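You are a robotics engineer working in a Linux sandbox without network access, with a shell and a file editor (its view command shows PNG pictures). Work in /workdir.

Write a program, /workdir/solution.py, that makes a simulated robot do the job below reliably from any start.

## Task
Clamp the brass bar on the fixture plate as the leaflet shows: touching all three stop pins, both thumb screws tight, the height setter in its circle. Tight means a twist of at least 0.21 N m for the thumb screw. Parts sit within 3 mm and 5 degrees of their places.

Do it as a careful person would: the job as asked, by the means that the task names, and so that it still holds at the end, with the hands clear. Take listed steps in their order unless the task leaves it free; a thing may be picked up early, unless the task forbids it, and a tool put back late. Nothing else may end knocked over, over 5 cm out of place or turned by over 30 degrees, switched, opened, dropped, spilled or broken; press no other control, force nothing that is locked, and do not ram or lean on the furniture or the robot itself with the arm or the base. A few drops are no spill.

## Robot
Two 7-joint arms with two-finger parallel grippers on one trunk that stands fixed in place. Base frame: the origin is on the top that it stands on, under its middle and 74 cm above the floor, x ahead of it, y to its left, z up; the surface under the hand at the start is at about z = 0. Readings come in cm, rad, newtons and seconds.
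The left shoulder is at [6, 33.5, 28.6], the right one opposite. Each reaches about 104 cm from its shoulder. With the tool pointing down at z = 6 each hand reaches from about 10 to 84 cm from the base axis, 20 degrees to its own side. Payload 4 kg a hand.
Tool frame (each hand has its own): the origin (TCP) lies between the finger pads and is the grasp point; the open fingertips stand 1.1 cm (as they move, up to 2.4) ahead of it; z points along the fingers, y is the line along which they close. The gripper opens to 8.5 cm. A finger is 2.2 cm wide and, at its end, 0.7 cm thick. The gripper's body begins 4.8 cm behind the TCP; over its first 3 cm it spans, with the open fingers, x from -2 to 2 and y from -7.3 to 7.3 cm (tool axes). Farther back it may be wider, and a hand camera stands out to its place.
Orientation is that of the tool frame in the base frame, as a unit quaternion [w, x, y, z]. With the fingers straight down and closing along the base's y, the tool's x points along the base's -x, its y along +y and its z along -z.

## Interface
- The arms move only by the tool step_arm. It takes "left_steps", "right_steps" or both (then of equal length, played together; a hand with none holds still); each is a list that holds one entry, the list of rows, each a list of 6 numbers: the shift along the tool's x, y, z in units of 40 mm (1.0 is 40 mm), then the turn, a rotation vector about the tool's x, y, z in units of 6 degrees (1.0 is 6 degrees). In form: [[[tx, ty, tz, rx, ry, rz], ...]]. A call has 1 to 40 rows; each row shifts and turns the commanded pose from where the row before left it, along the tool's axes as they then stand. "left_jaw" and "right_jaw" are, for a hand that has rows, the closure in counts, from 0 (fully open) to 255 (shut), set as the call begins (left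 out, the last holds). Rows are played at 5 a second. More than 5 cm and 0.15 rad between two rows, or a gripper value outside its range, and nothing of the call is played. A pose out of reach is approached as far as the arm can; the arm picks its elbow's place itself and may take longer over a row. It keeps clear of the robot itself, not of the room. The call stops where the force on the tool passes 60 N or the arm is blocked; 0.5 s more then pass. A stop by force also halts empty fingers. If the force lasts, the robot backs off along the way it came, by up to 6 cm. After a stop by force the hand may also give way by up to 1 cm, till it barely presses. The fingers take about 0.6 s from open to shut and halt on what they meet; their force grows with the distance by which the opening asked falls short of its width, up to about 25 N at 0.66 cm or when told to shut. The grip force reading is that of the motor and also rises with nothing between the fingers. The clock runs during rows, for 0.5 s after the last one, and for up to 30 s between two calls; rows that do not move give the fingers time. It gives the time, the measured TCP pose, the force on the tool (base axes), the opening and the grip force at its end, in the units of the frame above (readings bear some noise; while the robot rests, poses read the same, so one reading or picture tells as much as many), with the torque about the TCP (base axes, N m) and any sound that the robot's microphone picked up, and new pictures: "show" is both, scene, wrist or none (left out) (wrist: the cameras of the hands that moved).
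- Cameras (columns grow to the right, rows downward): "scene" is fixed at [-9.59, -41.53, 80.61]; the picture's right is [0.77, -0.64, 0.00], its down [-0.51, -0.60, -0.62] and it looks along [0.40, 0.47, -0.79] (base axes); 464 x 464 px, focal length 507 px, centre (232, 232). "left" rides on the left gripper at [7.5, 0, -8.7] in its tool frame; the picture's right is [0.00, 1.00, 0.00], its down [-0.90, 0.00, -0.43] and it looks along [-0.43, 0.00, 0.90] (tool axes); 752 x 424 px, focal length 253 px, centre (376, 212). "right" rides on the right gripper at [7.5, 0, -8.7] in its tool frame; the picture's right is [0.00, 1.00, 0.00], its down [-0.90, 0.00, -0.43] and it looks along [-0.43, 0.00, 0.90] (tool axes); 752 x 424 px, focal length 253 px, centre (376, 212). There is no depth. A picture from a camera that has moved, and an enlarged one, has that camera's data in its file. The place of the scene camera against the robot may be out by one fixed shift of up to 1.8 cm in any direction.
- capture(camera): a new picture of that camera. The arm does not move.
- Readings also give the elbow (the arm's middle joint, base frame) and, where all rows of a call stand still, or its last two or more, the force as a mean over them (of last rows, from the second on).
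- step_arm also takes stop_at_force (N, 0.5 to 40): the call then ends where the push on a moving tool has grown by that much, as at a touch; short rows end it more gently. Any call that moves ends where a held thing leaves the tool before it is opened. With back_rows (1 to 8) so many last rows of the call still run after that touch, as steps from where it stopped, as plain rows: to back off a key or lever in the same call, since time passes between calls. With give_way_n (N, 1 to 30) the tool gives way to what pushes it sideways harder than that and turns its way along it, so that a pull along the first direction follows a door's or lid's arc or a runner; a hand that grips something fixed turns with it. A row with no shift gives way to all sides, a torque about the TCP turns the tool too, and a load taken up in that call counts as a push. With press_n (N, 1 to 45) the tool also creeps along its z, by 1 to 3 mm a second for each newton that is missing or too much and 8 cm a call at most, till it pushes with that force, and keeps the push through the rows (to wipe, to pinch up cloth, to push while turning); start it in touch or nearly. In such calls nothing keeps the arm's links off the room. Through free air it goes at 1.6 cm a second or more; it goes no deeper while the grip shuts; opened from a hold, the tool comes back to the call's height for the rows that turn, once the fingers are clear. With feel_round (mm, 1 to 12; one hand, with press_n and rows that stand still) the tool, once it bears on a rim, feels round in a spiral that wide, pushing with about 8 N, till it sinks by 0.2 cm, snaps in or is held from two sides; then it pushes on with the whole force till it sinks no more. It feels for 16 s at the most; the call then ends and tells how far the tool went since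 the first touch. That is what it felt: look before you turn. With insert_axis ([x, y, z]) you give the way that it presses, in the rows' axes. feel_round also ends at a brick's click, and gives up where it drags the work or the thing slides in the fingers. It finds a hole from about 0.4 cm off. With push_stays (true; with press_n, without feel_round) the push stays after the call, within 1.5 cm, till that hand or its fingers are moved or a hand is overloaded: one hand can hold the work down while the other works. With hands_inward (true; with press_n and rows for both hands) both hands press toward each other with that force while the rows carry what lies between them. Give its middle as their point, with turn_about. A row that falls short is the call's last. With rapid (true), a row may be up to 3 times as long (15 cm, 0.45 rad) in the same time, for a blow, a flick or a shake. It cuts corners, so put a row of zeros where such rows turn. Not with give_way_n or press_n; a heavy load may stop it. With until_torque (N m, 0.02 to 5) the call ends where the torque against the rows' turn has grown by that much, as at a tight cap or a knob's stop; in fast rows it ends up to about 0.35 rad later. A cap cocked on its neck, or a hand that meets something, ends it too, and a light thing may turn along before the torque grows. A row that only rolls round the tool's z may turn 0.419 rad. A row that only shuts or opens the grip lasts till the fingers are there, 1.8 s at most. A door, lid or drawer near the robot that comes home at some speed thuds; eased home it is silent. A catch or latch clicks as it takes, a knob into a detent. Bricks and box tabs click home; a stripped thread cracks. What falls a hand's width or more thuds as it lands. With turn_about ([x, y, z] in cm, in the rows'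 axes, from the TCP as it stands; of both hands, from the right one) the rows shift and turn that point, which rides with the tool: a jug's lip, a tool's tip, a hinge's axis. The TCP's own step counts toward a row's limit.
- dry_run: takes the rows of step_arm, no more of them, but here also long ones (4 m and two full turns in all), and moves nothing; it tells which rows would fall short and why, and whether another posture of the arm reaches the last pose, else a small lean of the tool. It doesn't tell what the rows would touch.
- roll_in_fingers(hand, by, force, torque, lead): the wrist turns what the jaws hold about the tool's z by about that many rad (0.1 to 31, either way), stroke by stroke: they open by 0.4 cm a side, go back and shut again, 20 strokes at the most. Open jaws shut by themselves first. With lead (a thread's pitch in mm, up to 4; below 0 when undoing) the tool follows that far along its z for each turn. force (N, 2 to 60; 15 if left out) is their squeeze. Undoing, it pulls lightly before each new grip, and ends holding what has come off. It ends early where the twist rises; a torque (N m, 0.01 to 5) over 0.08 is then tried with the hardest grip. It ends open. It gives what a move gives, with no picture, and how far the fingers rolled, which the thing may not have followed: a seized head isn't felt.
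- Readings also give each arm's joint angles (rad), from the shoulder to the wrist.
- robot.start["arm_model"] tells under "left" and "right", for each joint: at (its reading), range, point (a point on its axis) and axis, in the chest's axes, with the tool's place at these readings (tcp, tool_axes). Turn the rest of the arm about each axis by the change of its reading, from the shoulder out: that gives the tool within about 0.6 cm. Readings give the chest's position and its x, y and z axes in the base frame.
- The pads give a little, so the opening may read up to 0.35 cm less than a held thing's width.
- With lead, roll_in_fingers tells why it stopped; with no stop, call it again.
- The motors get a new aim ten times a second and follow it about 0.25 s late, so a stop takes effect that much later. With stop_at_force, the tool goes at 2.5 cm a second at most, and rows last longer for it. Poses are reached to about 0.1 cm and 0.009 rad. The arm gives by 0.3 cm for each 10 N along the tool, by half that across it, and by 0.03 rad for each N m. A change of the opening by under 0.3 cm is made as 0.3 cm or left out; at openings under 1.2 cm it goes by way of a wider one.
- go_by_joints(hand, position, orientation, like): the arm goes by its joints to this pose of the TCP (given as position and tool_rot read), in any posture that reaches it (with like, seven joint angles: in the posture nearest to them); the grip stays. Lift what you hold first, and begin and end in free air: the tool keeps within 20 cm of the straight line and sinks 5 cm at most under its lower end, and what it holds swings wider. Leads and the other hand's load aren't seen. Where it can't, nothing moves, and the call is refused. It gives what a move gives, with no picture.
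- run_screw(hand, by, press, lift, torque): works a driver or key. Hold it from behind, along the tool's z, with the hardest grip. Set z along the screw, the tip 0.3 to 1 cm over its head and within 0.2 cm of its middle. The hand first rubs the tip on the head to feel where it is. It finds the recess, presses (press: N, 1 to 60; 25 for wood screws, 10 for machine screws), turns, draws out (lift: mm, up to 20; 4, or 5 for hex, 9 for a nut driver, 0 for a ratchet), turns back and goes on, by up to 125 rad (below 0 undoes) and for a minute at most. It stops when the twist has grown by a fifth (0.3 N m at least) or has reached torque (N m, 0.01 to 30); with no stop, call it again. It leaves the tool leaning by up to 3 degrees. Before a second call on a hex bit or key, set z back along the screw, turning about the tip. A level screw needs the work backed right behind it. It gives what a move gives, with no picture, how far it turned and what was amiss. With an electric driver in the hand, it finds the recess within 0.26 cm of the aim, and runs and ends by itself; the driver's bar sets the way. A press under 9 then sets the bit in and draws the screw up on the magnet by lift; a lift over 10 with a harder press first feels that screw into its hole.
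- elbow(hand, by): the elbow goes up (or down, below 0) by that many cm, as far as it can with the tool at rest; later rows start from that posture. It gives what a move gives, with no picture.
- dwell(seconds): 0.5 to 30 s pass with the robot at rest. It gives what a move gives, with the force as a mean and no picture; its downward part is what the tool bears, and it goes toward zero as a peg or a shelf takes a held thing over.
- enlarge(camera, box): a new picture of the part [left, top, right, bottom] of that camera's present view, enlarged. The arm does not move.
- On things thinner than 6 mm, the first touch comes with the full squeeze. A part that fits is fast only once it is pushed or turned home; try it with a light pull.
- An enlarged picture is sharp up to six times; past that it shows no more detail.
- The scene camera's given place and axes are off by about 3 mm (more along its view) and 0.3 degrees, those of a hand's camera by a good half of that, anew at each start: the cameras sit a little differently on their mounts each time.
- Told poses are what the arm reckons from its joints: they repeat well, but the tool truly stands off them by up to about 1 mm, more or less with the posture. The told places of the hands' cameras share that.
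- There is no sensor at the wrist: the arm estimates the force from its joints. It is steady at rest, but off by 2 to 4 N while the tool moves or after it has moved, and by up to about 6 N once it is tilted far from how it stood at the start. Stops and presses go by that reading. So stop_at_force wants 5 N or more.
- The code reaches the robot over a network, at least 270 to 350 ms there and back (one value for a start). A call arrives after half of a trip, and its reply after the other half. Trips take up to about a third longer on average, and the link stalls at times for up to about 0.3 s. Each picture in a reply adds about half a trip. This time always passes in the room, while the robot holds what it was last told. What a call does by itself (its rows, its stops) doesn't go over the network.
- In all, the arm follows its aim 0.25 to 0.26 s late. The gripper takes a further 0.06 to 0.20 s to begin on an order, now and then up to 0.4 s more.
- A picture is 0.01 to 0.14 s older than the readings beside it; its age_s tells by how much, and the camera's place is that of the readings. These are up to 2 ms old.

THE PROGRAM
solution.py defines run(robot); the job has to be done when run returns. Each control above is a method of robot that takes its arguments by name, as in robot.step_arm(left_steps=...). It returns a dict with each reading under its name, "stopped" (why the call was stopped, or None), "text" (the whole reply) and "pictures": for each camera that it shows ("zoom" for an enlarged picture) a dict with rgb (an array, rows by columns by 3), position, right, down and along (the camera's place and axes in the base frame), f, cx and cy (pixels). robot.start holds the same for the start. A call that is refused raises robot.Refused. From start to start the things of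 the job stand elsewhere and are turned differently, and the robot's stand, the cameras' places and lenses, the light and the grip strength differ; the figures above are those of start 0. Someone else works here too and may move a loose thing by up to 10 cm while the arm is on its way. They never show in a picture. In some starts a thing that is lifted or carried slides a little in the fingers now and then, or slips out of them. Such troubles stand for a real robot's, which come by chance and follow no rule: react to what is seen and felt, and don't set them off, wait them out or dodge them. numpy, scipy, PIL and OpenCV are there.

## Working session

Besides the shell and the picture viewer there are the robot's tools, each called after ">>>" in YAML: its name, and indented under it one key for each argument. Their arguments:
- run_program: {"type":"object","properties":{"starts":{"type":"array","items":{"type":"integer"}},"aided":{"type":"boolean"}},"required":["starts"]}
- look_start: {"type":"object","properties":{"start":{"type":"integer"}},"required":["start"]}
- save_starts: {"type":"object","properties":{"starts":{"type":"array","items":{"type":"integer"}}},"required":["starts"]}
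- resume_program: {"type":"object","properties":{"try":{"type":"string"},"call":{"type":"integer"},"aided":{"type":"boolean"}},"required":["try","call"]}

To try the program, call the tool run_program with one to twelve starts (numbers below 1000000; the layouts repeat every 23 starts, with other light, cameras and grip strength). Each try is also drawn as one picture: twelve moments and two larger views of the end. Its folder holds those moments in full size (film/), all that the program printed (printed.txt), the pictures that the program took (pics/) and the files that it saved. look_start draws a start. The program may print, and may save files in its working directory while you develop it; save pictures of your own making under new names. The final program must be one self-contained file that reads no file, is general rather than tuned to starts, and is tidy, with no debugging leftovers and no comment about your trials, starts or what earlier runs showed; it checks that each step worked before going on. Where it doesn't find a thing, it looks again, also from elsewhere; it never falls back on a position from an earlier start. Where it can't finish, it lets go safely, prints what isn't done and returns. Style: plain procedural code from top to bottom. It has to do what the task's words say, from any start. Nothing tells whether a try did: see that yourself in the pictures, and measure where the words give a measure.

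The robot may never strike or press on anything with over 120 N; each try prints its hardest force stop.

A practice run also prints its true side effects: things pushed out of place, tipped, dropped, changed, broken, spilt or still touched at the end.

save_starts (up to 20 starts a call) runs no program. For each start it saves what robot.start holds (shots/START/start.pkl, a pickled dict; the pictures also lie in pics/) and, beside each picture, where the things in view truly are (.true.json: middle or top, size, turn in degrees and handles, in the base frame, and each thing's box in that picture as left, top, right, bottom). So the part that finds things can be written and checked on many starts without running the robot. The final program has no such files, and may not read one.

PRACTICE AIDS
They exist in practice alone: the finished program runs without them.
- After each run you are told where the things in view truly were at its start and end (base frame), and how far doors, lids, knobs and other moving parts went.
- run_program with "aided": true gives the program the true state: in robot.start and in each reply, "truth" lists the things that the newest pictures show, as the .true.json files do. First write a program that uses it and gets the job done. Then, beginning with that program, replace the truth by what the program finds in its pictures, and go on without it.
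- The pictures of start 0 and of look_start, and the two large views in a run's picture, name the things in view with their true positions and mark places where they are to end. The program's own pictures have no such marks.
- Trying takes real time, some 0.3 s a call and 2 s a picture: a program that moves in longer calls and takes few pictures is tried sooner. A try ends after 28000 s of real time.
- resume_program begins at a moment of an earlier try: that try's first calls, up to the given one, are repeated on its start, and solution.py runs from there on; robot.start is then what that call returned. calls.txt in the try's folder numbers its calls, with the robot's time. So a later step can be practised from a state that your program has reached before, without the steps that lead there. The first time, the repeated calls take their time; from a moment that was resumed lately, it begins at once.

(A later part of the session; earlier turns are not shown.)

```bash
cd /workdir; cat src/00_head.py src/55_parts.py
```

```text
"""Clamp the brass bar on the fixture plate, following the leaflet.

Lengths are in cm, angles in rad. A pose is a 4 x 4 matrix in the base frame. A part's pose
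lies in its middle, with z pointing up as the part is fitted and x along a bar or a strap.
"""
import itertools

import cv2
import numpy as np
from scipy import ndimage
from scipy.spatial.transform import Rotation

PI = np.pi
UP = np.array([0.0, 0.0, 1.0])

# The robot.
SIDE = {'left': 1, 'right': -1}
UPPER_ARM, FOREARM, WRIST_TO_TCP = 42.08, 31.43, 30.95
JOINT_HIGH = np.array([2.95, 2.1, 2.95, 2.5, 2.95, 1.95, 2.93])
JOINT_LOW = np.array([-2.95, -2.1, -2.95, 0.3, -2.95, -1.95, -2.93])
FULLY_OPEN, EMPTY = 8.5, 0.3
CAMERA_IN_TOOL = np.array([7.5, 0.0, -8.7])

# Round parts as stacked sections (radius, from z, to z, colour); flat parts as half sizes.
ROUND = {
    'button': [(0.5, -1.1, 0.1, 'steel'), (0.8, 0.1, 1.1, 'red')],
    'pin': [(0.6, -1.8, 1.8, 'blue')],
    'post': [(0.5, -2.1, -0.9, 'steel'), (0.9, -0.9, 1.3, 'ochre'), (0.41, 1.3, 2.1, 'steel')],
    'screw': [(0.4, -3.05, 0.95, 'steel'), (0.8, 0.95, 1.75, 'steel'), (1.55, 1.75, 3.05, 'black')],
    'setter': [(1.5, -1.0, -0.4, 'green'), (1.3, -0.4, 1.0, 'steel')],
}
FLAT = {'bar': (5.0, 2.5, 0.6), 'strap': (4.3, 1.2, 0.6), 'plate': (6.5, 13.1, 1.0),
        'tray': (8.0, 7.8, 1.1), 'rack': (5.3, 2.25, 2.2)}
COLOUR = {'button': 'red', 'pin': 'blue', 'post': 'ochre', 'bar': 'yellow', 'strap': 'steel',
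          'screw': 'black', 'setter': 'green', 'tray': 'wood', 'rack': 'wood'}
WANTED = {'button': 3, 'pin': 3, 'post': 2, 'bar': 1, 'strap': 2, 'screw': 2, 'setter': 1}
# How far from upright each round part comes to rest (degrees), and how else it may after a fall.
TILTS = {'button': (0, 90, 76, 180), 'pin': (0, 90), 'post': (0, 90, 180), 'screw': (90, 76, 180), 'setter': (0,)}
FALLEN_TILTS = {'screw': (0,), 'setter': (100, 180)}
# The pitch and roll (degrees) of a flat part that has fallen against something or on its edge.
SLANTS = {'bar': [(13, 0), (-13, 0), (0, 26), (0, -26)],
          'strap': [(17, 0), (-17, 0), (32, 0), (-32, 0), (0, 45), (0, -45), (0, 90)]}
# The width that the fingers take, and where along an upright or a flat part their tips go.
WIDTH = {'button': 1.6, 'pin': 1.2, 'post': 1.8, 'bar': 5.0, 'strap': 2.4, 'screw': 3.1, 'setter': 2.6}
HOLD_AT = {'button': (0.2,), 'pin': (0.8,), 'post': (0.0,), 'screw': (1.85,), 'setter': (-0.2,),
           'bar': (0.0, 1.0, -1.0, 2.0, -2.0), 'strap': (1.8, 0.6, 3.0, -1.0, -2.6)}
HOVER, PLAY = 6.5, 1.0
SINKS = {'button': 1.2, 'pin': 1.5, 'post': 1.2}
# The least score at which a part counts as seen.
SURE = {'button': 0.16, 'pin': 0.2, 'post': 0.12, 'bar': 0.18, 'strap': 0.27, 'screw': 0.05, 'setter': 0.08}
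STRAP_HOLES = (3.1, -0.3)
# How far a fitted part may seem off its place, and the bar off a pin.
OFF_ALLOWED, GAP_ALLOWED = {'setter': 0.2, 'bar': 0.6, 'screw': 0.7}, 0.04
# The thumb screws: pitch (mm), how far they run down (cm and rad), and the twists asked for (N m).
PITCH, THREAD_RUN, SNUG, TIGHT = 1.25, 0.55, 0.2, 0.27
FULL_RUN = THREAD_RUN * 10 / PITCH * 2 * PI
CELL = 0.25

# The plate's marked holes (x, y from its middle, outer radius of the ring, colour).
PLATE_TOP = 2.0
RINGS = [(1.3, 3.2, 0.97, 'red'), (-1.3, 3.2, 0.97, 'red'), (0.0, -3.5, 0.97, 'red'),
         (3.125, 3.0, 1.065, 'blue'), (3.125, -3.0, 1.065, 'blue'), (-1.5, 5.625, 1.065, 'blue'),
         (0.0, 11.0, 0.97, 'yellow'), (0.0, -11.0, 0.97, 'yellow'),
         (0.0, 7.6, 0.87, 'steel'), (0.0, -7.6, 0.87, 'steel')]
RING_OF = {'button': 'red', 'pin': 'blue', 'post': 'yellow', 'screw': 'steel'}

# Where each hand looks over the bench from: x, y to its own side, yaw and tilt in degrees.
STATIONS = [(32, 12, 180, 10), (20, 8, 195, 25), (34, 12, 270, 10), (36, 12, 0, 15), (36, 34, 0, 15),
            (32, 35, 90, 20), (32, 35, 150, 25)]

# What the program knows: the robot, its last readings, the bench and the parts.
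S = {}


def coloured_section(kind):
    return next(section for section in ROUND[kind] if section[3] == COLOUR[kind])


def coloured_middle(kind, pose):
    return carried(pose, np.mean(coloured_section(kind)[1:3]) * UP) if kind in ROUND else pose[:3, 3]


def look_alikes(kind, pose):
    """The solids near a part, itself aside, that have much the same colour."""
    solids = tall_solids() + (S['fixed']['plate'] if kind == 'screw' else [])
    for part in S['parts']:
        alike = part['kind'] == kind or {part['kind'], kind} == {'post', 'bar'}
        if alike and part is not S['held'] and np.linalg.norm(part['pose'][:3, 3] - pose[:3, 3]) > 1.0:
            solids += part_solids(part['kind'], part['pose'])
    return nearby(solids, pose[:3, 3])


def overlap(kind, pose, views, screens):
    """From 0 to 1, how well a part's coloured surface and that colour in the pictures coincide.

    Where a thing of the same colour lies behind the part, a match says little.
    """
    solids, middle = part_solids(kind, pose), coloured_middle(kind, pose)
    which = ROUND[kind].index(coloured_section(kind)) if kind in ROUND else 0
    span = np.linalg.norm(solids[which][1][1:] if kind in ROUND else solids[which][1]) + 0.6
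    square = span * map_grid((-1, -1), (1.01, 1.01), 0.08).reshape(-1, 2)
    screens, others = nearby(screens, middle), look_alikes(kind, pose)
    rings = np.array([(x, y, r) for x, y, r, colour in RINGS if colour == RING_OF.get(kind)]).reshape(-1, 3)
    both, either = 0.0, 1e-6
    for view in views:
        eye = camera(view)[:3, 3]
        sight = unit(middle - eye)
        aside = unit(np.cross(sight, camera(view)[:3, 1]))
        rays = unit(middle + square @ np.array([aside, np.cross(sight, aside)]) - eye)
        depths = np.array([ray_depths([solid], eye, rays) for solid in solids])
        covered = np.isfinite(depths[which]) & (depths.argmin(0) == which)
        depth = np.minimum(depths.min(0), np.linalg.norm(middle - eye))
        spots = pixels(view, eye + 10 * rays)
        on_plate = carried(np.linalg.inv(S['plate']), eye + rays * (PLATE_TOP - eye[2]) / rays[:, 2:])
        to_rings = np.linalg.norm(on_plate[:, None, :2] - rings[:, :2], axis=2) - rings[:, 2]
        blur = 2.0 * np.linalg.norm(middle - eye) / view['f']
        shown = (in_picture(view, spots) & (ray_depths(screens + view['screens'], eye, rays) > depth - 0.1)
                 & (np.abs(to_rings + 0.18) > 0.2 + blur).all(1))
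        telling = shown & np.isinf(ray_depths(others, eye, rays))
        vague = shown & covered & ~telling
        shade = shades(view, spots[None])[0]
        if kind == 'screw' and (telling & ~covered).any():
            shade -= min(np.median(shade[telling & ~covered, 1]) - 0.1, 0)
        alike = likeness(COLOUR[kind], shade)
        both += np.minimum(alike, covered)[telling].sum() + 0.12 * alike[vague].sum()
        either += max(np.maximum(alike, covered)[telling].sum() + 0.25 * vague.sum(), 0.25 * covered.sum())
    return both / either


def resting_pose(kind, spot, floor, tilt, yaw, roll=0.0):
    """A part at rest on a floor, tipped toward yaw, with its coloured section over a spot."""
    axes = turn(yaw * UP) @ turn([0, tilt, 0]) @ turn([roll, 0, 0])
    if kind in FLAT:
        return frame([*spot[:2], floor + np.abs(axes[2]) @ FLAT[kind]], axes)
    height = max(r * np.sin(tilt) - z * np.cos(tilt) for r, *ends, _ in ROUND[kind] for z in ends)
    middle = np.array(spot[:2]) - np.mean(coloured_section(kind)[1:3]) * axes[:2, 2]
    return frame([*middle, floor + height], axes)


def floors_at(kind, spot, solids):
    """The heights at which a part may stand near a spot: on the bench, on a thing or in a hole."""
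    floors = {0.0}
    for pose, half, is_round in solids:
        top = round(pose[2, 3] + half[2], 1)
        gap = distance_to([(pose, half, is_round)], np.array([[*spot[:2], pose[2, 3]]]))[0]
        bears = gap < 1.0 and not is_round or kind == 'bar' and gap < 3.0 and top > PLATE_TOP + 0.5
        if bears and top < (5.5 if kind in S['lost'] else 5) and half[1] < 20:
            floors.add(top)
            if top > 1.9 and kind in SINKS:
                floors.add(top - SINKS[kind])
            if gap < -0.7:
                floors.discard(0.0)
    return sorted(floors)


def shank_contrast(pose, views, screens):
    """From 0 to 1, how well a screw's shank stands out from what lies to both sides of it."""
    along, found = carried(pose, np.outer(np.linspace(-2.8, 0.7, 15), UP)), [0.25] * 4
    screens = nearby(screens, pose[:3, 3]) + part_solids('screw', pose)[2:]
    for view in views:
        eye = camera(view)[:3, 3]
        across = np.outer(np.linspace(-0.8, 0.8, 13), unit(np.cross(pose[:3, 2], pose[:3, 3] - eye)))
        spots = pixels(view, along[:, None] + across)
        shown = in_picture(view, spots).all(1) & ~hidden(screens + view['screens'], along + 0.4 * UP, eye)
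        light = shades(view, spots)[shown, :, 1]
        inner, sides = light[:, 3:-3], light[:, [0, -1]]
        ridge = np.maximum(inner.max(1) - sides.max(1), 0) + np.maximum(sides.min(1) - inner.min(1), 0)
        found += list(ramp(ridge, 0.03, 0.25))
    return np.mean(found)


def certainty(kind, pose, agreement, views, screens):
    """From 0 to 1, how surely pictures show a part at a pose where its edges agree this well.

    Colour tells nothing of a strap on the grey bench, nor of a screw that stands over the black plate.
    """
    if kind == 'strap':
        return agreement
    if kind == 'screw' and is_upright(pose):
        return max(agreement - 0.15, 0)
    if kind == 'screw':
        agreement *= shank_contrast(pose, views, screens) if pose[2, 2] > -0.9 else 0.7
    odds = 0.8 if kind != 'button' and pose[2, 2] < -0.9 else 1.0
    return odds * agreement * overlap(kind, pose, views, screens)


def is_propped(kind, pose):
    """Whether a bar or a strap does not lie flat on the bench, so that it may have any slant."""
    return kind in FLAT and (pose[2, 3] > FLAT[kind][2] + 0.1 or pose[2, 2] < 0.98)


def is_edgewise(kind, pose):
    return kind in FLAT and abs(pose[2, 1]) > abs(pose[2, 2])


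def brightness(pose, views, screens):
    """From 0 to 1, how much of a strap's top shows as light grey."""
    top = carried(pose, np.outer((-3.8, -3, -2, -1.2, 0.6, 1.4, 2.2), [1, 0, 0]))
    top[:, 2] += np.abs(pose[2, 1:3] * FLAT['strap'][1:]).max()
    found = [0.0]
    for view in views:
        spots = pixels(view, top)
        shown = in_picture(view, spots) & ~hidden(screens + view['screens'], top, camera(view)[:3, 3])
        shade = shades(view, spots[None])[0][shown]
        found += list(likeness('steel', shade) - likeness('black', shade))
    return np.mean(found)


def is_free(kind, pose, solids):
    """Whether a part at this pose keeps out of the bench and of other things."""
    core = coloured_middle(kind, pose)[None]
    if is_propped(kind, pose):
        core = carried(pose, [*itertools.product((-1, 0, 1), repeat=3)] * (np.array(FLAT[kind]) - 0.5))
    return min(core[:, 2].min(), distance_to(solids, core).min()) > 0.1


def settle(kind, pose, views, screens, reaches):
    """Fit a part that rests on its floor; gives its pose and how sure that is."""
    on_end, propped = kind in ROUND and abs(pose[2, 2]) > 0.9, is_propped(kind, pose)
    rise, slant = (0.4, 0.1) if propped and len(views) > 1 else (1e-3, 1e-4)
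    pose, agreement = fit(kind, pose, views, (1, 1, rise, slant, slant, 1e-4 if on_end else 0.4), reaches,
                          screens, pivot=coloured_middle(kind, pose))
    if propped:
        agreement *= 0.85 * (brightness(pose, views, screens) if kind == 'strap' else 1)
    return pose, certainty(kind, pose, agreement, views, screens) * is_free(kind, pose, screens)


def polished(pose, score, views, screens):
    """A lying screw's pose set right by its sharp edges alone, since shadows beside it pass for its colour."""
    if abs(pose[2, 2]) > 0.9 or score < 0.015:
        return pose, score
    knob, axis = coloured_middle('screw', pose), pose[:3, 2]
    floor = pose[2, 3] - resting_pose('screw', knob, 0, np.arccos(axis[2]), 0)[2, 3]
    starts = [resting_pose('screw', knob + along * axis, floor, tilt, heading(axis) + skew)
              for tilt in np.radians(TILTS['screw'][:2]) for along in np.linspace(-0.7, 0.7, 5)
              for skew in np.linspace(-0.24, 0.24, 7)]
    for reaches in (0.25, 0.2, 0.15), (0.2, 0.15, 0.12, 0.1, 0.1):
        tries = [fit('screw', start, views, (1, 1, 1e-3, 1e-4, 1e-4, 0.4), reaches, screens) for start in starts]
        tries.sort(key=lambda item: -item[1])
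        starts = [item for item, _ in tries[:8]]
    return tries[0][0], max(score, certainty('screw', *tries[0], views, screens))


def resting_ways(kind, yaw, fallen):
    """The tilts, yaws and rolls at which a part may rest; a flat one's yaw is known but for a half turn."""
    if kind in FLAT:
        return [(tilt, yaw + half_turn, roll) for half_turn in ((0, PI) if kind == 'strap' else (0,))
                for tilt, roll in np.radians([(0, 0)] + (SLANTS[kind] if fallen else []))]
    tilts = np.radians(TILTS[kind] + (FALLEN_TILTS.get(kind, ()) if fallen else ()))
    yaws = np.arange(0, PI if kind == 'pin' else 2 * PI, PI / 10 if kind == 'screw' else PI / 6)
    return [(tilt, yaw) for tilt in tilts for yaw in (yaws if np.sin(tilt) > 0.5 else [0])]


def identify(kind, spot, views, screens, yaw=0.0):
    """Try each way that a part can rest near a spot; gives the best pose and its score."""
    views = nearest_views(views, np.array(spot), 4)
    if not views:
        return None, 0.0
    ways = resting_ways(kind, yaw, kind in S['lost'] and (kind in ROUND or len(views) > 1))
    poses = [resting_pose(kind, spot, floor, *way) for floor in floors_at(kind, spot, screens) for way in ways]
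    poses += [shifted(pose, turn(angle * UP)[:, 0]) for pose in poses for angle in np.arange(6) * PI / 3
              if kind == 'screw' and is_upright(pose)]
    poses += [goal for name, goal in goals() if name == kind == 'screw' and np.linalg.norm(goal[:2, 3] - spot[:2]) < 1]
    tries = [settle(kind, pose, views[:2], screens, (0.6, 0.35, 0.2)) for pose in poses]
    tries.sort(key=lambda item: -item[1])
    tries = [settle(kind, pose, views, screens, (0.5, 0.4, 0.3, 0.2, 0.15, 0.12)) for pose, _ in tries[:4]]
    tries = [(pose, score - 0.07 * (kind == 'screw' and is_upright(pose))) for pose, score in tries]
    best = max(tries, key=lambda item: item[1])
    return polished(*best, views, screens) if kind == 'screw' else best


def strap_features(shade):
    """Edges by direction, and dark spots the size of a strap's holes."""
    light = shade.mean(2)
    dx, dy = np.gradient(cv2.GaussianBlur(light, (0, 0), 0.6))
    soft = 1 / (dx * dx + dy * dy + 0.05 ** 2)
    dark = ramp(cv2.GaussianBlur(light, (0, 0), 3) - cv2.GaussianBlur(light, (0, 0), 0.8), 0, 0.4)
    return np.dstack([dx * dx * soft, dx * dy * soft, dy * dy * soft, dark])


def flat_candidates(kind, views, grid, floor, edgewise):
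    """Places and yaws at which the pictures suggest a bar or a strap that rests at this height."""
    half = np.array(FLAT[kind])[[0, 2, 1] if edgewise else [0, 1, 2]]
    top = floor + 2 * half[2]
    if kind == 'bar':
        layer = overhead(views, grid, top, lambda shade: likeness('yellow', shade))[0][..., 0]
        pose = find_block(kind, layer, grid, top)[0]
        return [(pose[:3, 3], heading(pose[:3, 0]))]
    xx, xy, yy, dark = np.moveaxis(overhead(views, grid, top, strap_features)[0], 2, 0)

    def layers(yaw):
        c, s = np.cos(yaw), np.sin(yaw)
        along = c * c * xx + 2 * c * s * xy + s * s * yy
        return [xx + yy - 2 * along, 2 * along - xx - yy, dark]

    template = rim_points(half, 0, 0, 1) + [(x, 0, 2) for x in STRAP_HOLES] * (0 if edgewise else 7)
    score, yaw = match(layers, template, np.radians(np.arange(-180, 180, 5)))
    fixtures = [solid for name in ('plate', 'tray', 'rack') for solid in S['fixed'].get(name, [])]
    apart = distance_to(fixtures, np.dstack([grid, 0 * score + 1]))
    score[(apart > 4) if floor else (apart < 0.8)] = 0
    score[distance_to(tall_solids(), np.dstack([grid, 0 * score + top])) < 0.8] = 0
    return [(np.array([*grid[cell], top]), yaw[cell]) for cell in peaks(score, 2.0, 0.25, 5)]


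def dark_patches(shade):
    """Where a map is dark and grey, shadows and things wider than a knob aside."""
    light = shade[..., 1]
    around = cv2.morphologyEx(light, cv2.MORPH_CLOSE, cv2.getStructuringElement(cv2.MORPH_ELLIPSE, (21, 21)))
    return ramp(around - light, 0.3, 0.8) * likeness('steel', shade)


def colour_feature(kind):
    return dark_patches if kind == 'screw' else lambda shade: likeness(COLOUR[kind], shade)


def round_candidates(kind, views, grid):
    """The places at which the pictures agree on a part's colour."""
    usual = {'screw': (1.5, 3.7), 'setter': (0.3, 2.4, 4.6)}.get(kind, (0.8, 1.8, 3.4))
    heights = usual + ({'screw': (5.8,), 'setter': (1.5, 3.5, 5.7)}.get(kind, ()) if kind in S['lost'] else ())
    radius, blobs = coloured_section(kind)[0], []
    off = np.linalg.norm(map_grid((-2, -2), (2.01, 2.01), CELL), axis=2)
    for height in heights:
        rim_only = kind == 'setter' and height in usual
        kernel = np.exp(-((off - radius) / 0.35) ** 2 if rim_only else -(off / radius / 0.7) ** 2)
        layer = overhead(views, grid, height, colour_feature(kind))[0][..., 0]
        blobs.append(cv2.filter2D(layer, -1, kernel / kernel.sum()))
    blobs = np.stack(blobs)
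    for ring in holes_for(kind) if kind in RING_OF else []:
        blobs[:, np.linalg.norm(grid - ring[:2], axis=2) < 1.7] = 0
    for blob, height in zip(blobs, heights):
        blob[distance_to(bench_solids(), np.dstack([grid, 0 * blob + height]), 1.0) < 0.3] = 0
    if kind == 'screw':
        footprint = [box(S['plate'], (*FLAT['plate'][:2], 50))]
        blobs[1:, distance_to(footprint + S['fixed'].get('tray', []), np.dstack([grid, 0 * blobs[0] + 1])) > -1.0] = 0
        blobs[0, distance_to(footprint, np.dstack([grid, 0 * blobs[0]])) < 1.0] = 0
    spots = [np.array([*grid[cell], heights[blobs[:, cell[0], cell[1]].argmax()]])
             for blob in (blobs if kind == 'screw' else [blobs.max(0)])
             for cell in peaks(blob, 2 * radius, 0.04, missing(kind) + 3)]
    due = kind in SINKS or (kind == 'screw' and any(part['home'] is not None for part in S['parts']))
    spots += [coloured_middle(kind, goal) for name, goal in goals() if name == kind and due
              and (goal[:2, 3] > grid[0, 0]).all() and (goal[:2, 3] < grid[-1, -1]).all()]
    return [(spot, 0.0) for spot in spots]


def candidates(kind, views, grid):
    """The places and yaws at which to try a part. One that fell may lie on a thing, or right where it fell."""
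    if kind in FLAT:
        rests = [(0, False)]
        if kind in S['lost']:
            rests += [(PLATE_TOP, False), (3.6, False)] + [(0, True), (PLATE_TOP, True)] * (kind == 'strap')
        return [place for rest in rests for place in flat_candidates(kind, views, grid, *rest)]
    return round_candidates(kind, views, grid) + [(S['lost'][name], 0.0) for name in S['lost'] if name == kind]


def strongest_colour(kind, pose, views):
    """The spot within a few cm of a round part at which pictures show most of its colour."""
    middle = coloured_middle(kind, pose)
    grid = map_grid(middle[:2] - 6, middle[:2] + 6, CELL)
    layer = overhead(views, grid, middle[2], colour_feature(kind))[0][..., 0]
    layer = ndimage.gaussian_filter(layer, 0.7 * coloured_section(kind)[0] / CELL, mode='constant')
    layer[np.linalg.norm(grid - middle[:2], axis=2) > 3] = 0
    return np.array([*grid[np.unravel_index(layer.argmax(), layer.shape)], middle[2]])


def holes_for(kind):
    return [carried(S['plate'], [x, y, PLATE_TOP / 2]) for x, y, _, colour in RINGS if colour == RING_OF[kind]]


def missing(kind):
    return WANTED[kind] - sum(part['kind'] == kind for part in S['parts'])


def doubts(kind, pose):
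    """How often a close look has failed to show such a part at this place."""
    return sum(item == kind and np.linalg.norm(place - pose[:3, 3]) < 1.5 for item, place in S['doubted'])


def find_parts(views, low, high, strictness=1.0):
    """Add the missing parts that the pictures show in this stretch of the bench."""
    grid = map_grid(np.maximum(low, S['bench'][0]), np.minimum(high, S['bench'][1]), CELL)
    for kind in ('bar', 'strap', 'setter', 'post', 'button', 'pin', 'screw'):
        if missing(kind) == 0 or grid.size == 0:
            continue
        screens = bench_solids()
        places = candidates(kind, views, grid)
        tries = [identify(kind, spot, views, screens, yaw) for spot, yaw in places]
        unsure = [spot for (spot, _), (_, score) in zip(places, tries) if kind == 'screw' and 0.003 < score < 0.1]
        tries += [identify(kind, spot + 0.8 * turn(angle * UP)[:, 0], views, screens)
                  for spot in unsure if spot[2] < PLATE_TOP for angle in np.arange(4) * PI / 2]
        note('tries', kind, [(pose, round(score, 2)) for pose, score in tries if score > 0.05])
        for pose, score in sorted(tries, key=lambda item: -item[1]):
            if (missing(kind) and score > 0 and score > strictness * SURE[kind] * (1 + 0.5 * doubts(kind, pose))
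                    and is_free(kind, pose, bench_solids())):
                S['parts'].append({'kind': kind, 'pose': pose, 'home': None})


def overview(shift=0.0):
    """Pictures of the whole bench from both hands."""
    views = []
    for hand, side in SIDE.items():
        set_jaw(hand, 0)
        for x, y, yaw, tilt in STATIONS:
            if go_to(hand, frame([x + shift, y * side, 30], hand_axes(np.radians(yaw * side), np.radians(tilt)))):
                views.append(wide_view(hand))
    return views


def survey():
    """Find the room, the plate and the parts; tells whether the plate was found."""
    views = []
    for shift in (0, 3):
        views += overview(shift)
        for hand in SIDE:
            balance_white(hand, views)
        measure_room(views)
        if find_fixtures(views):
            find_parts(views, *S['bench'])
            calibrate(views + [close_view(hand, holes_for('screw'), 2.0)
                               for side in SIDE for hand in viewpoints(S['plate'][:3, 3], 3, [side], 12)])
            note('calibrated', S['plate'], [np.linalg.inv(nominal_mount())[:3] @ S['mount'][hand][:, 3] for hand in SIDE])
            return True
    return False


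def viewpoints(place, count, hands=('left', 'right'), distance=19):
    """Bring a hand over a place on the bench from several sides in turn, and name it each time."""
    axes = [hand_axes(yaw, tilt) for yaw in np.arange(0, 2 * PI, PI / 6) for tilt in (0, 0.3, -0.3, 0.6)]
    tools = np.array([frame([*place[:2], 1] - distance * item[:, 2], item) for item in axes])
    used = np.zeros(len(tools))
    for _ in range(count + 2):
        merit = np.array([merits(hand, tools, 0 * UP, opening(hand), bench_solids(), 0) - used
                          - 0.1 * np.abs(posture(hand, tools)[0] - joints(hand)).max(1)
                          - 0.02 * np.linalg.norm(tool_pose(hand)[:3, 3] - place) for hand in hands])
        which, i = np.unravel_index(merit.argmax(), merit.shape)
        if count == 0 or not np.isfinite(merit[which, i]):
            break
        used += 3 * np.abs(tools[:, :3, 1] @ tools[i, :3, 1]) ** 2
        if go_to(hands[which], tools[i]):
            count -= 1
            yield hands[which]


def look_round(place):
    """Look again at the loose parts round a place, and for the missing ones."""
    note('look round', place)
    views = [wide_view(hand) for hand in viewpoints(place, 2)]
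    for part in list(S['parts']):
        spot = coloured_middle(part['kind'], part['pose'])
        if part['home'] is None and np.linalg.norm(spot - place) < 14 and nearest_views(views, spot, 1):
            score = settle(part['kind'], part['pose'], views, bench_solids([part]), (0.3, 0.2, 0.15))[1]
            if score < 0.6 * SURE[part['kind']]:
                forget(part)
    if views:
        find_parts(views, place[:2] - 18, place[:2] + 18)


def forget(part):
    note('forget', part['kind'], part['pose'])
    S['parts'] = [item for item in S['parts'] if item is not part]
```

```bash
cd /workdir; ls runs/031_start96; cut -c1-220 runs/031_start96/log.txt | tail -60
```

```text
S_137.pkl
S_156.pkl
S_173.pkl
S_202.pkl
S_229.pkl
S_257.pkl
S_316.pkl
S_343.pkl
S_46.pkl
S_63.pkl
S_95.pkl
calls.txt
film
film.png
log.txt
looks.pkl
pics
printed.txt
solution.py
 283  642.8 forget bar (15.04,-1.04,0.60 t0 y-135)
 283  642.8 look round [29.53 0.62 0.00]
 287  650.5 tries bar [[(18.06,1.07,0.60 t0 y74) 0.43] [(18.08,1.12,0.60 t0 y74) 0.49]]
 290  658.6 inspect bar (18.08,1.12,0.60 t0 y74) 1 [[(17.95,1.03,0.60 t0 y74) 0.59] [(17.95,1.03,0.60 t0 y74) 0.53]] TRUE [18.0, 1.0, 0.6] t0 y74
 290  658.6 move bar left (17.95,1.03,2.37 t180 y74) (30.96,-0.91,5.36 t180 y90) True False
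 293  666.4 grip True 4.99 [0.00 0.06 0.06]
 296  670.5 shift plate [0.05 0.00 0.00] 0.00 0.65
 296  670.5 aim bar 1 [-0.06 -0.00 0.01] [-0.05 0.45 0.08] 0.64 (30.99,-0.98,9.99 t0 y-90) TRUE [31.0, -1.0, 10.0] t0 y90
 298  674.4 shift plate [0.03 -0.05 0.00] 0.00 0.66
 298  674.4 aim bar 1 [-0.01 0.01 0.00] [0.07 -0.23 -0.13] 0.68 (30.87,-1.21,4.35 t0 y-90) TRUE [30.9, -1.2, 4.4] t0 y90
 300  678.2 lower -0.02 [0.20 -1.20 1.80] 4.99
 301  680.7 end push [30.77 -0.72 5.46] [-0.10 -9.50 -1.50] 4.99
 303  686.2 push [0.90 0.51 -0.26] [-8.30 -0.50 0.60] 6.19
 304  688.0 drag [0.91 0.88 -0.24] [-7.20 -3.80 -0.60] 6.19
 308  692.8 shift plate [0.01 -0.01 0.00] 0.10 0.66
 308  692.8 seated bar [0.09 0.09 -0.00] 0.10 0.62 TRUE [31.1, -0.9, 3.6] t0 y90
 316  701.7 shift plate [0.04 0.01 0.00] 0.00 0.62
 316  701.7 gaps [-0.033, -0.054, -0.049]
 316  701.7 step strap
 319  706.3 inspect strap (44.35,6.01,0.60 t0 y72) 1 [[(44.30,5.92,0.60 t0 y72) 0.54] [(44.30,5.92,0.60 t0 y72) 0.48]] TRUE [44.3, 5.9, 0.6] t0 y72
 319  706.3 move strap left (44.49,6.49,2.67 t180 y72) (30.96,-9.41,6.86 t180 y-90) True False
 322  713.5 grip True 2.40 [-0.02 0.05 0.00]
 325  723.6 shift plate [-0.01 0.14 0.00] 0.10 0.67
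 325  723.6 aim strap 1 [0.01 0.00 -0.00] [0.01 0.05 0.11] 0.38 (30.98,-8.79,11.34 t1 y-90) TRUE [31.0, -8.9, 11.3] t0 y-90
 327  727.2 shift plate [0.03 -0.00 0.00] 0.00 0.83
 327  727.2 aim strap 1 [0.01 -0.00 0.00] [0.07 0.42 0.02] 0.41 (30.91,-8.68,6.17 t0 y-90) TRUE [30.9, -8.8, 6.2] t0 y-90
 328  728.8 TESTMISS strap
 330  730.1   stopped step_arm stopped in row 5 (left hand): the force on the tool changed by as much as was asked; the commanded pose now li
 330  731.9 lower 0.83 [-0.30 0.00 2.60] 2.40
 331  734.0 watch right (10.93,-8.89,21.46 t180 y180) 7.62
 334  740.8 shift plate [0.07 -0.09 0.00] 0.00 0.56
 334  740.8 shift plate [-0.03 0.12 0.00] 0.10 0.71
 334  740.8 aim strap 2 [-0.03 0.00 0.01] [0.38 -0.02 -0.11] 0.38 (30.98,-8.72,11.32 t1 y-90) TRUE [31.0, -8.8, 11.3] t0 y-90
 337  745.1 shift plate [0.12 -0.19 -0.00] 0.00 0.55
 337  745.1 shift plate [0.03 -0.00 -0.00] 0.00 0.83
 337  745.1 aim strap 2 [0.01 0.01 0.01] [0.04 0.07 -0.24] 0.42 (30.89,-8.72,6.26 t0 y-90) TRUE [30.9, -8.8, 6.3] t1 y-90
 340  750.8 lower 0.01 [0.70 -0.60 2.60] 2.40
 343  754.1 shift plate [0.02 0.01 0.00] 0.00 0.49
 343  754.1 seated strap [0.04 -0.04 0.00] 0.60 0.50 TRUE [31.0, -8.9, 4.8] t0 y-90
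 343  754.1 step strap
 348  765.5 inspect strap (40.27,-44.04,0.60 t0 y117) 1 [[(40.48,-44.20,0.60 t0 y118) 0.53] [(40.48,-44.20,0.60 t0 y118) 0.47]] TRUE [40.4, -44.1, 0.6] t0 y117
 348  765.5 move strap right (40.20,-43.67,2.67 t180 y-62) (30.97,7.59,6.86 t180 y-90) True False
 351  772.8 grip True 2.40 [0.04 0.01 -0.07]
 357  787.5 TESTDROP strap [-2.31 -1.30 -0.82]
 357  787.5 forget strap (40.48,-44.20,0.60 t0 y118)
 357  787.5 look round [28.65 5.71 0.00]
 361  795.1 tries strap [[(22.08,8.06,0.60 t0 y85) 0.48] [(22.35,10.85,0.60 t0 y-96) 0.36] [(36.88,15.71,0.60 t0 y-166) 0.19] [(21.87,4.66,0.60 t0 y87) 0.29] [(28.76,15.49,0.60 t0 y166) 0.19] [(22.07,7.41,0.60 t0 y-94) 0
 361  795.1 look again strap 1
 361  795.1 forget strap (22.08,8.06,0.60 t0 y85)
 361  795.1 look round [22.08 8.06 0.00]
 365  809.0 tries strap [[(22.11,8.14,0.60 t0 y85) 0.49] [(22.38,10.93,0.60 t0 y-95) 0.36] [(21.85,4.73,0.60 t0 y86) 0.30] [(28.80,15.43,0.60 t0 y163) 0.16] [(19.31,11.23,0.60 t0 y-0) 0.20] [(26.71,-0.16,5.08 t31 y78) 0.
 365  809.0 look again strap 2
 365  809.0 forget strap (22.11,8.14,0.60 t0 y85)
 365  809.0 look round [22.11 8.14 0.00]
 369  824.5 tries strap [[(22.11,8.17,0.60 t0 y85) 0.49] [(22.37,10.96,0.60 t0 y-95) 0.37] [(21.82,4.79,0.60 t0 y85) 0.29] [(28.90,15.63,0.60 t0 y166) 0.17] [(19.30,11.45,0.60 t0 y-4) 0.20] [(30.98,-9.27,6.00 t0 y90) 0.1
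 369  824.5 look again strap 3
 369  824.5 forget strap (22.11,8.17,0.60 t0 y85)
 369  824.5 look round [22.11 8.17 0.00]
 372  838.9 tries strap [[(22.09,8.18,0.60 t0 y85) 0.49] [(22.36,10.97,0.60 t0 y-95) 0.37] [(21.79,4.78,0.60 t0 y85) 0.29] [(28.76,15.31,0.60 t0 y167) 0.17] [(19.28,11.44,0.60 t0 y-4) 0.21] [(29.24,-7.00,6.00 t0 y119) 0.
cpu 116
```

```bash
cd /workdir; cat src/60_plan.py
```

```text
# ---------------------------------------------------------------- choosing grasps

def floor_under(pose, solids):
    """The height of what a part at this pose rests on."""
    column = pose[:3, 3] - np.outer(np.arange(0, 5, 0.5), UP)
    return max([0.0] + [top_of(solid) for solid in solids
                        if top_of(solid) < pose[2, 3] + 0.2 and distance_to([solid], column).min() < 0])


def is_upright(pose):
    return pose[2, 2] > 0.9


def variants(kind, pose):
    """The poses that a part's symmetry makes the same as this one, rolled level as closing fingers do."""
    if kind in FLAT:
        roll = is_edgewise(kind, pose) * PI / 2 - np.arctan2(pose[2, 1], pose[2, 2])
        pose = pose @ frame(0, turn([roll, 0, 0]))
    if kind == 'strap':
        return [pose]
    step = PI / 12 if kind in ROUND and abs(pose[2, 2]) > 0.9 else PI
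    poses = [pose @ frame(0, turn(angle * UP)) for angle in np.arange(0, 2 * PI, step)]
    return poses + [item @ frame(0, turn([0, PI, 0])) for item in poses if kind == 'pin' and step == PI]


def pinches(kind, pose, floor, cramped):
    """Where fingers can close on a part: its pose, their lowest point, their line, the width, a cost."""
    found, on_end = [], kind in ROUND and abs(pose[2, 2]) > 0.9
    breadth = WIDTH[kind] if kind in ROUND else 2 * np.abs(unit(pose[2, 2:0:-1])) @ FLAT[kind][1:]
    for variant in variants(kind, pose):
        across = variant[:3, 2 if is_edgewise(kind, pose) else 1]
        if kind in FLAT:
            places = [(carried(variant, [along, 0, 0]), across, breadth, 0.25 * rank)
                      for rank, along in enumerate(HOLD_AT[kind])]
        else:
            middle = carried(variant, 0.5 * UP) if kind == 'setter' else coloured_middle(kind, variant)
            places = [(middle, across, breadth, 0.0)]
        if cramped and kind == 'screw' and not on_end:
            places.append((carried(variant, -0.3 * UP), across, 0.8, 0.3))
        elif cramped and kind in ROUND and not on_end:
            places.append((variant[:3, 3].copy(), variant[:3, 2], 2 * ROUND[kind][-1][2] + 0.3, 0.3))
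        for low, line_of, width, cost in places:
            if on_end and is_upright(pose):
                low = carried(variant, HOLD_AT[kind][0] * UP)
            else:
                low[2] = max(floor + 0.25, low[2] - 1.2)
            for skew in (0, 0.3, -0.3) if cramped and not on_end else (0,):
                for side in (1, -1) if kind == 'strap' or line_of is not across else (1,):
                    found.append((variant, low, heading(side * line_of) + skew,
                                  width + 1.5 * abs(skew), cost + 2 * abs(skew)))
    return found


def grasps(kind, pose, floor, cramped):
    """Ways to take a part. In a cramped place these include skewed, off-centre and rolled ones."""
    found = []
    for variant, low, line_of, width, cost in pinches(kind, pose, floor, cramped):
        rolls = (0, 0.15, -0.15) if cramped and 2 < width < 4 else (0,)
        for tilt, shift, roll in itertools.product(np.radians([0, 15, 30, 40, 50, 60, -15, -30, -40]),
                                                   (0, 0.7, -0.7) if cramped else (0,), rolls):
            ahead, lean = hand_axes(line_of + PI / 2)[:, 0], np.sin(tilt)
            axes = turn(roll * ahead) @ hand_axes(line_of + PI / 2, tilt)
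            tip = (low + shift * ahead + 1.1 * lean * axes[:, 0]
                   + (1.1 * abs(lean) * (1 - abs(lean)) + abs(roll) * (width / 2 + 1)) * UP)
            tool = frame(tip - tip_ahead(width) * axes[:, 2], axes)
            found.append({'pick': tool, 'grip': np.linalg.inv(tool) @ variant, 'width': width,
                          'open': width + (0.7 if cramped else PLAY), 'cramped': cramped,
                          'away': -HOVER * axes[:, 2] if cramped else HOVER * UP,
                          'merit': -cost - 0.7 * abs(shift) - 3 * abs(roll)})
    return found


def resting_arm(hand):
    return arm_solids(hand, posture_at(hand, rest_pose(hand)))


def avoid(hand, pose):
    """Keep later plans away from a tool pose that did not serve."""
    note('avoided', hand, pose)
    S['avoided'].append((hand, pose))


def merits(hand, tools, aways, width, solids, floor):
    """How good each tool pose is to come down to; minus infinity where that cannot be done."""
    solids = [solid for solid in solids if top_of(solid) > floor + 0.05] + resting_arm(other(hand))
    lowest, possible = posture(hand, tools)
    for change in [tools - pose for name, pose in S['avoided'] if name == hand]:
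        possible &= (np.linalg.norm(change[:, :3, 3], axis=1) > 2.5) | (np.abs(change[:, :3, :3]).max((1, 2)) > 0.2)
    gaps = np.where(possible & (tools[:, 2, 2] < -0.46), 1.4, -np.inf)
    for share in (0, 0.3, 0.6, 1):
        alive = np.flatnonzero(gaps > 0.15)
        if len(alive) == 0:
            break
        q, possible = posture(hand, shifted(tools, share * aways)[alive])
        possible &= np.abs(q - lowest[alive]).max(1) < 0.7
        gap = clearance(hand, q, width, solids, floor=floor) - 0.4 * share ** 2
        gaps[alive] = np.where(possible, np.minimum(gaps[alive], gap), -np.inf)
    strain = ramp(np.minimum(lowest - JOINT_LOW, JOINT_HIGH - lowest), 0.2, 0).sum(1)
    return np.where(gaps > 0.15, 3 * np.sqrt(np.abs(gaps)) + 2 * tools[:, 2, 2] ** 2 - 0.5 * strain, -np.inf)


def pick_options(kind, pose, solids, cramped=False):
    """For each hand and each way to hold a part, the best way to pick it up."""
    floor = floor_under(pose, solids)
    ways, options = grasps(kind, pose, floor, cramped), []
    for hand, width in itertools.product(SIDE, {way['open'] for way in ways}):
        group = [way for way in ways if way['open'] == width]
        tools, aways = (np.array([way[key] for way in group]) for key in ('pick', 'away'))
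        change = shifted(tools, aways) - tool_pose(hand)
        travel = np.linalg.norm(change[:, :3, 3], axis=1) / 3 + 2 * np.linalg.norm(change[:, :3, :3], axis=(1, 2))
        merit = merits(hand, tools, aways, width, solids, floor) - 0.5 * np.minimum(travel, 1) - 0.02 * travel
        options += [dict(way, hand=hand, merit=way['merit'] + gain)
                    for way, gain in zip(group, merit) if np.isfinite(gain)]
    best = {}
    for option in sorted(options, key=lambda item: -item['merit']):
        best.setdefault((option['hand'], *np.round(option['grip'][:3, 2:].ravel(), 2)), option)
    return list(best.values())[:12 if cramped else None]


def transfer(kind, picks, target, solids, final):
    """The best of the picks from which the part can be put down at a target, or None.

    A hand that fits a screw should not lean toward the other one, which has to watch from there.
    """
    poses = np.array(variants(kind, target))
    moves = []
    for hand in SIDE:
        usable = [pick for pick in picks if pick['hand'] == hand and (not final or suits(kind, pick['grip']))]
        if not usable:
            continue
        tools = np.concatenate([poses @ np.linalg.inv(pick['grip']) for pick in usable])
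        squat = kind in FLAT or kind == 'setter'
        if not final and (squat or abs(target[2, 2]) < 0.9):
            width = usable[0]['width'] if kind in FLAT else WIDTH[kind]
            tips = tools[:, 2, 3] + tip_ahead(width) * tools[:, 2, 2] - 1.1 * np.abs(tools[:, 2, 0])
            tools[:, 2, 3] += np.clip(0.22 - tips, 0, 0.9 if squat else 0.5)
        starts = np.repeat(posture(hand, np.array([pick['pick'] for pick in usable]))[0], len(poses), 0)
        merit = (merits(hand, tools, HOVER * UP, usable[0]['open'], solids, floor_under(target, solids))
                 + np.repeat([pick['merit'] for pick in usable], len(poses))
                 + 2 * final * tools[:, 2, 2] ** 2 - 0.05 * np.abs(posture(hand, tools)[0] - starts).max(1))
        merit -= 3 * (final and kind == 'screw') * ramp(SIDE[hand] * tools[:, 1, 2], 0.1, 0.7)
        i = merit.argmax()
        if np.isfinite(merit[i]):
            moves.append(dict(usable[i // len(poses)], place=tools[i], target=poses[i % len(poses)],
                              merit=merit[i], final=final))
    return max(moves, key=lambda move: move['merit'], default=None)


def suits(kind, grip):
    """Whether a part so held can be fitted: straight below the hand, a screw also toward the camera."""
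    return grip[2, 2] < -0.99 or (kind == 'screw' and grip[2, 2] < -0.6 and grip[0, 2] < 0)


def free_spots(kind, solids):
    """A few open places on the bench that both hands reach."""
    grid = map_grid((12, -40), (56, 40), CELL * 4)
    points = np.dstack([grid, np.full(grid.shape[:2], 0.5)])
    room = distance_to(solids, points, 10.0)
    score = room - 0.04 * np.linalg.norm(grid - S['plate'][:2, 3], axis=2)
    for hand in SIDE:
        reach = np.linalg.norm(grid - shoulder(hand)[:2], axis=2)
        score -= 3 * ramp(reach, 31, 25) + 3 * ramp(reach, 62, 68)
    score[room < (7.0 if kind in ('bar', 'strap', 'screw') else 4.0)] = -np.inf
    return [grid[cell] for cell in peaks(score, 7 * CELL, -20, 7)]


def resting_poses(kind, spot, tilt):
    """A part's poses on the bench at this tilt, which for a flat part means on its face or its edge."""
    if kind in FLAT:
        return [resting_pose(kind, spot, 0, 0, yaw, PI / 2 * (np.sin(tilt) > 0.7)) for yaw in np.arange(8) * PI / 4]
    return [resting_pose(kind, spot, 0, tilt, yaw) for yaw in np.arange(8 if np.sin(tilt) > 0.5 else 1) * PI / 4]


def leads_on(kind, pose, goal, solids):
    """Whether a part at this pose can be fitted, or else be turned a quarter nearer to upright."""
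    if is_edgewise(kind, pose):
        return True
    picks = pick_options(kind, pose, solids)
    if is_upright(pose) or (kind == 'screw' and pose[2, 2] > -0.9):
        return bool(transfer(kind, picks, goal, solids, True))
    return any(transfer(kind, picks, target, solids, False)
               for target in resting_poses(kind, pose[:2, 3], PI / 2 * (pose[2, 2] < -0.9)))


def staging(kind, picks, tilt, goal, solids):
    """A move that leaves a part at this tilt on an open place from where it can go on, or None."""
    for spot in free_spots(kind, solids) if picks else []:
        moves = [transfer(kind, picks, target, solids, False) for target in resting_poses(kind, spot, tilt)]
        for move in sorted(filter(None, moves), key=lambda item: -item['merit']):
            if goal is None or leads_on(kind, move['target'], goal, solids):
                return move
    return None


def best_move(part, goal, solids):
    """The next move of a part: to its goal, else to an open place from where the goal is nearer.

    With no goal, it is only moved out of the way.
    """
    kind = part['kind']
    picks = pick_options(kind, part['pose'], solids)
    move = transfer(kind, picks, goal, solids, True) if picks and goal is not None else None
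    present = np.arccos(np.clip(part['pose'][2, 2], -1, 1))
    for tilt in [0] * (kind != 'screw') + [PI / 2] * (kind in ROUND) + [present]:
        move = move or staging(kind, picks, tilt, goal, solids)
    return move or staging(kind, pick_options(kind, part['pose'], solids, True), present, goal, solids)


def hover_of(move):
    return shifted(move['pick'], move['away'])


def plan(part, goal, ignored=()):
    """The best move of a part for which the arm finds its way there and on, or None."""
    solids = bench_solids([part, *ignored])
    for _ in range(8):
        move = best_move(part, goal, solids)
        if move is None:
            break
        hand = move['hand']
        room, load = solids + resting_arm(other(hand)), load_spheres(part['kind'], move['grip'])
        rest, pick, place = (posture_at(hand, pose) for pose in
                             (rest_pose(hand), hover_of(move), shifted(move['place'], HOVER * UP)))
        if not route(hand, pick, rest, move['open'], room, load):
            avoid(hand, move['pick'])
        elif not route(hand, pick, place, move['width'], room, load):
            avoid(hand, move['place'])
        else:
            return move
    return None


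def next_move(kind, goal):
    """The part to move next for a step, and how: one of this kind, else one that is in the way."""
    loose = [part for part in S['parts'] if part['home'] is None]
    blocked = [part for part in loose if floor_under(part['pose'], S['fixed']['plate']) > 0]
    options = [(part, plan(part, goal if part['kind'] == kind else None)) for part in blocked]
    if not any(move for _, move in options):
        options = [(part, plan(part, goal)) for part in loose if part['kind'] == kind and not is_buried(part)]
    options = [(part, move) for part, move in options if move]
    if options:
        return max(options, key=lambda item: item[1]['merit'] + 10 * item[1]['final'] - 10 * item[1]['cramped']
                   - 4 * max(item[0].get('moves', 0) - 2, 0))
    for part in [part for part in loose if part['kind'] == kind]:
        apart = [np.linalg.norm(item['pose'][:3, 3] - part['pose'][:3, 3]) for item in loose]
        near = [loose[i] for i in np.argsort(apart)[1:] if apart[i] < 22]
        for count in range(1, len(near) + 1):
            if plan(part, goal, near[:count]):
                for blocker in near[count - 1::-1]:
                    move = plan(blocker, None)
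                    if move:
                        return blocker, move
                break
    return None, None


def is_buried(part):
    """Whether another part rests on this one."""
    solids = part_solids(part['kind'], part['pose'])
    return any(floor_under(item['pose'], solids) > 0 for item in S['parts'] if item is not part)


def goals():
    """The leaflet's steps up to the thumb screws: each part's kind and its pose on the plate."""
    steps = []
    for kind in SINKS:
        height = ROUND[kind][-1][2] - SINKS[kind]
        steps += [(kind, frame(hole + height * UP)) for hole in holes_for(kind)]
    steps.append(('bar', S['plate'] @ frame([0, 0, 2.6], turn(PI / 2 * UP))))
    steps += [('strap', S['plate'] @ frame([0, 7.9 * s, 3.8], turn(s * PI / 2 * UP))) for s in (-1, 1)]
    steps += [('screw', S['plate'] @ frame([0, 7.6 * s, 4.0])) for s in (-1, 1)]
    return steps + [('setter', S['plate'] @ frame([0.05, 0.05, 4.2]))]
```

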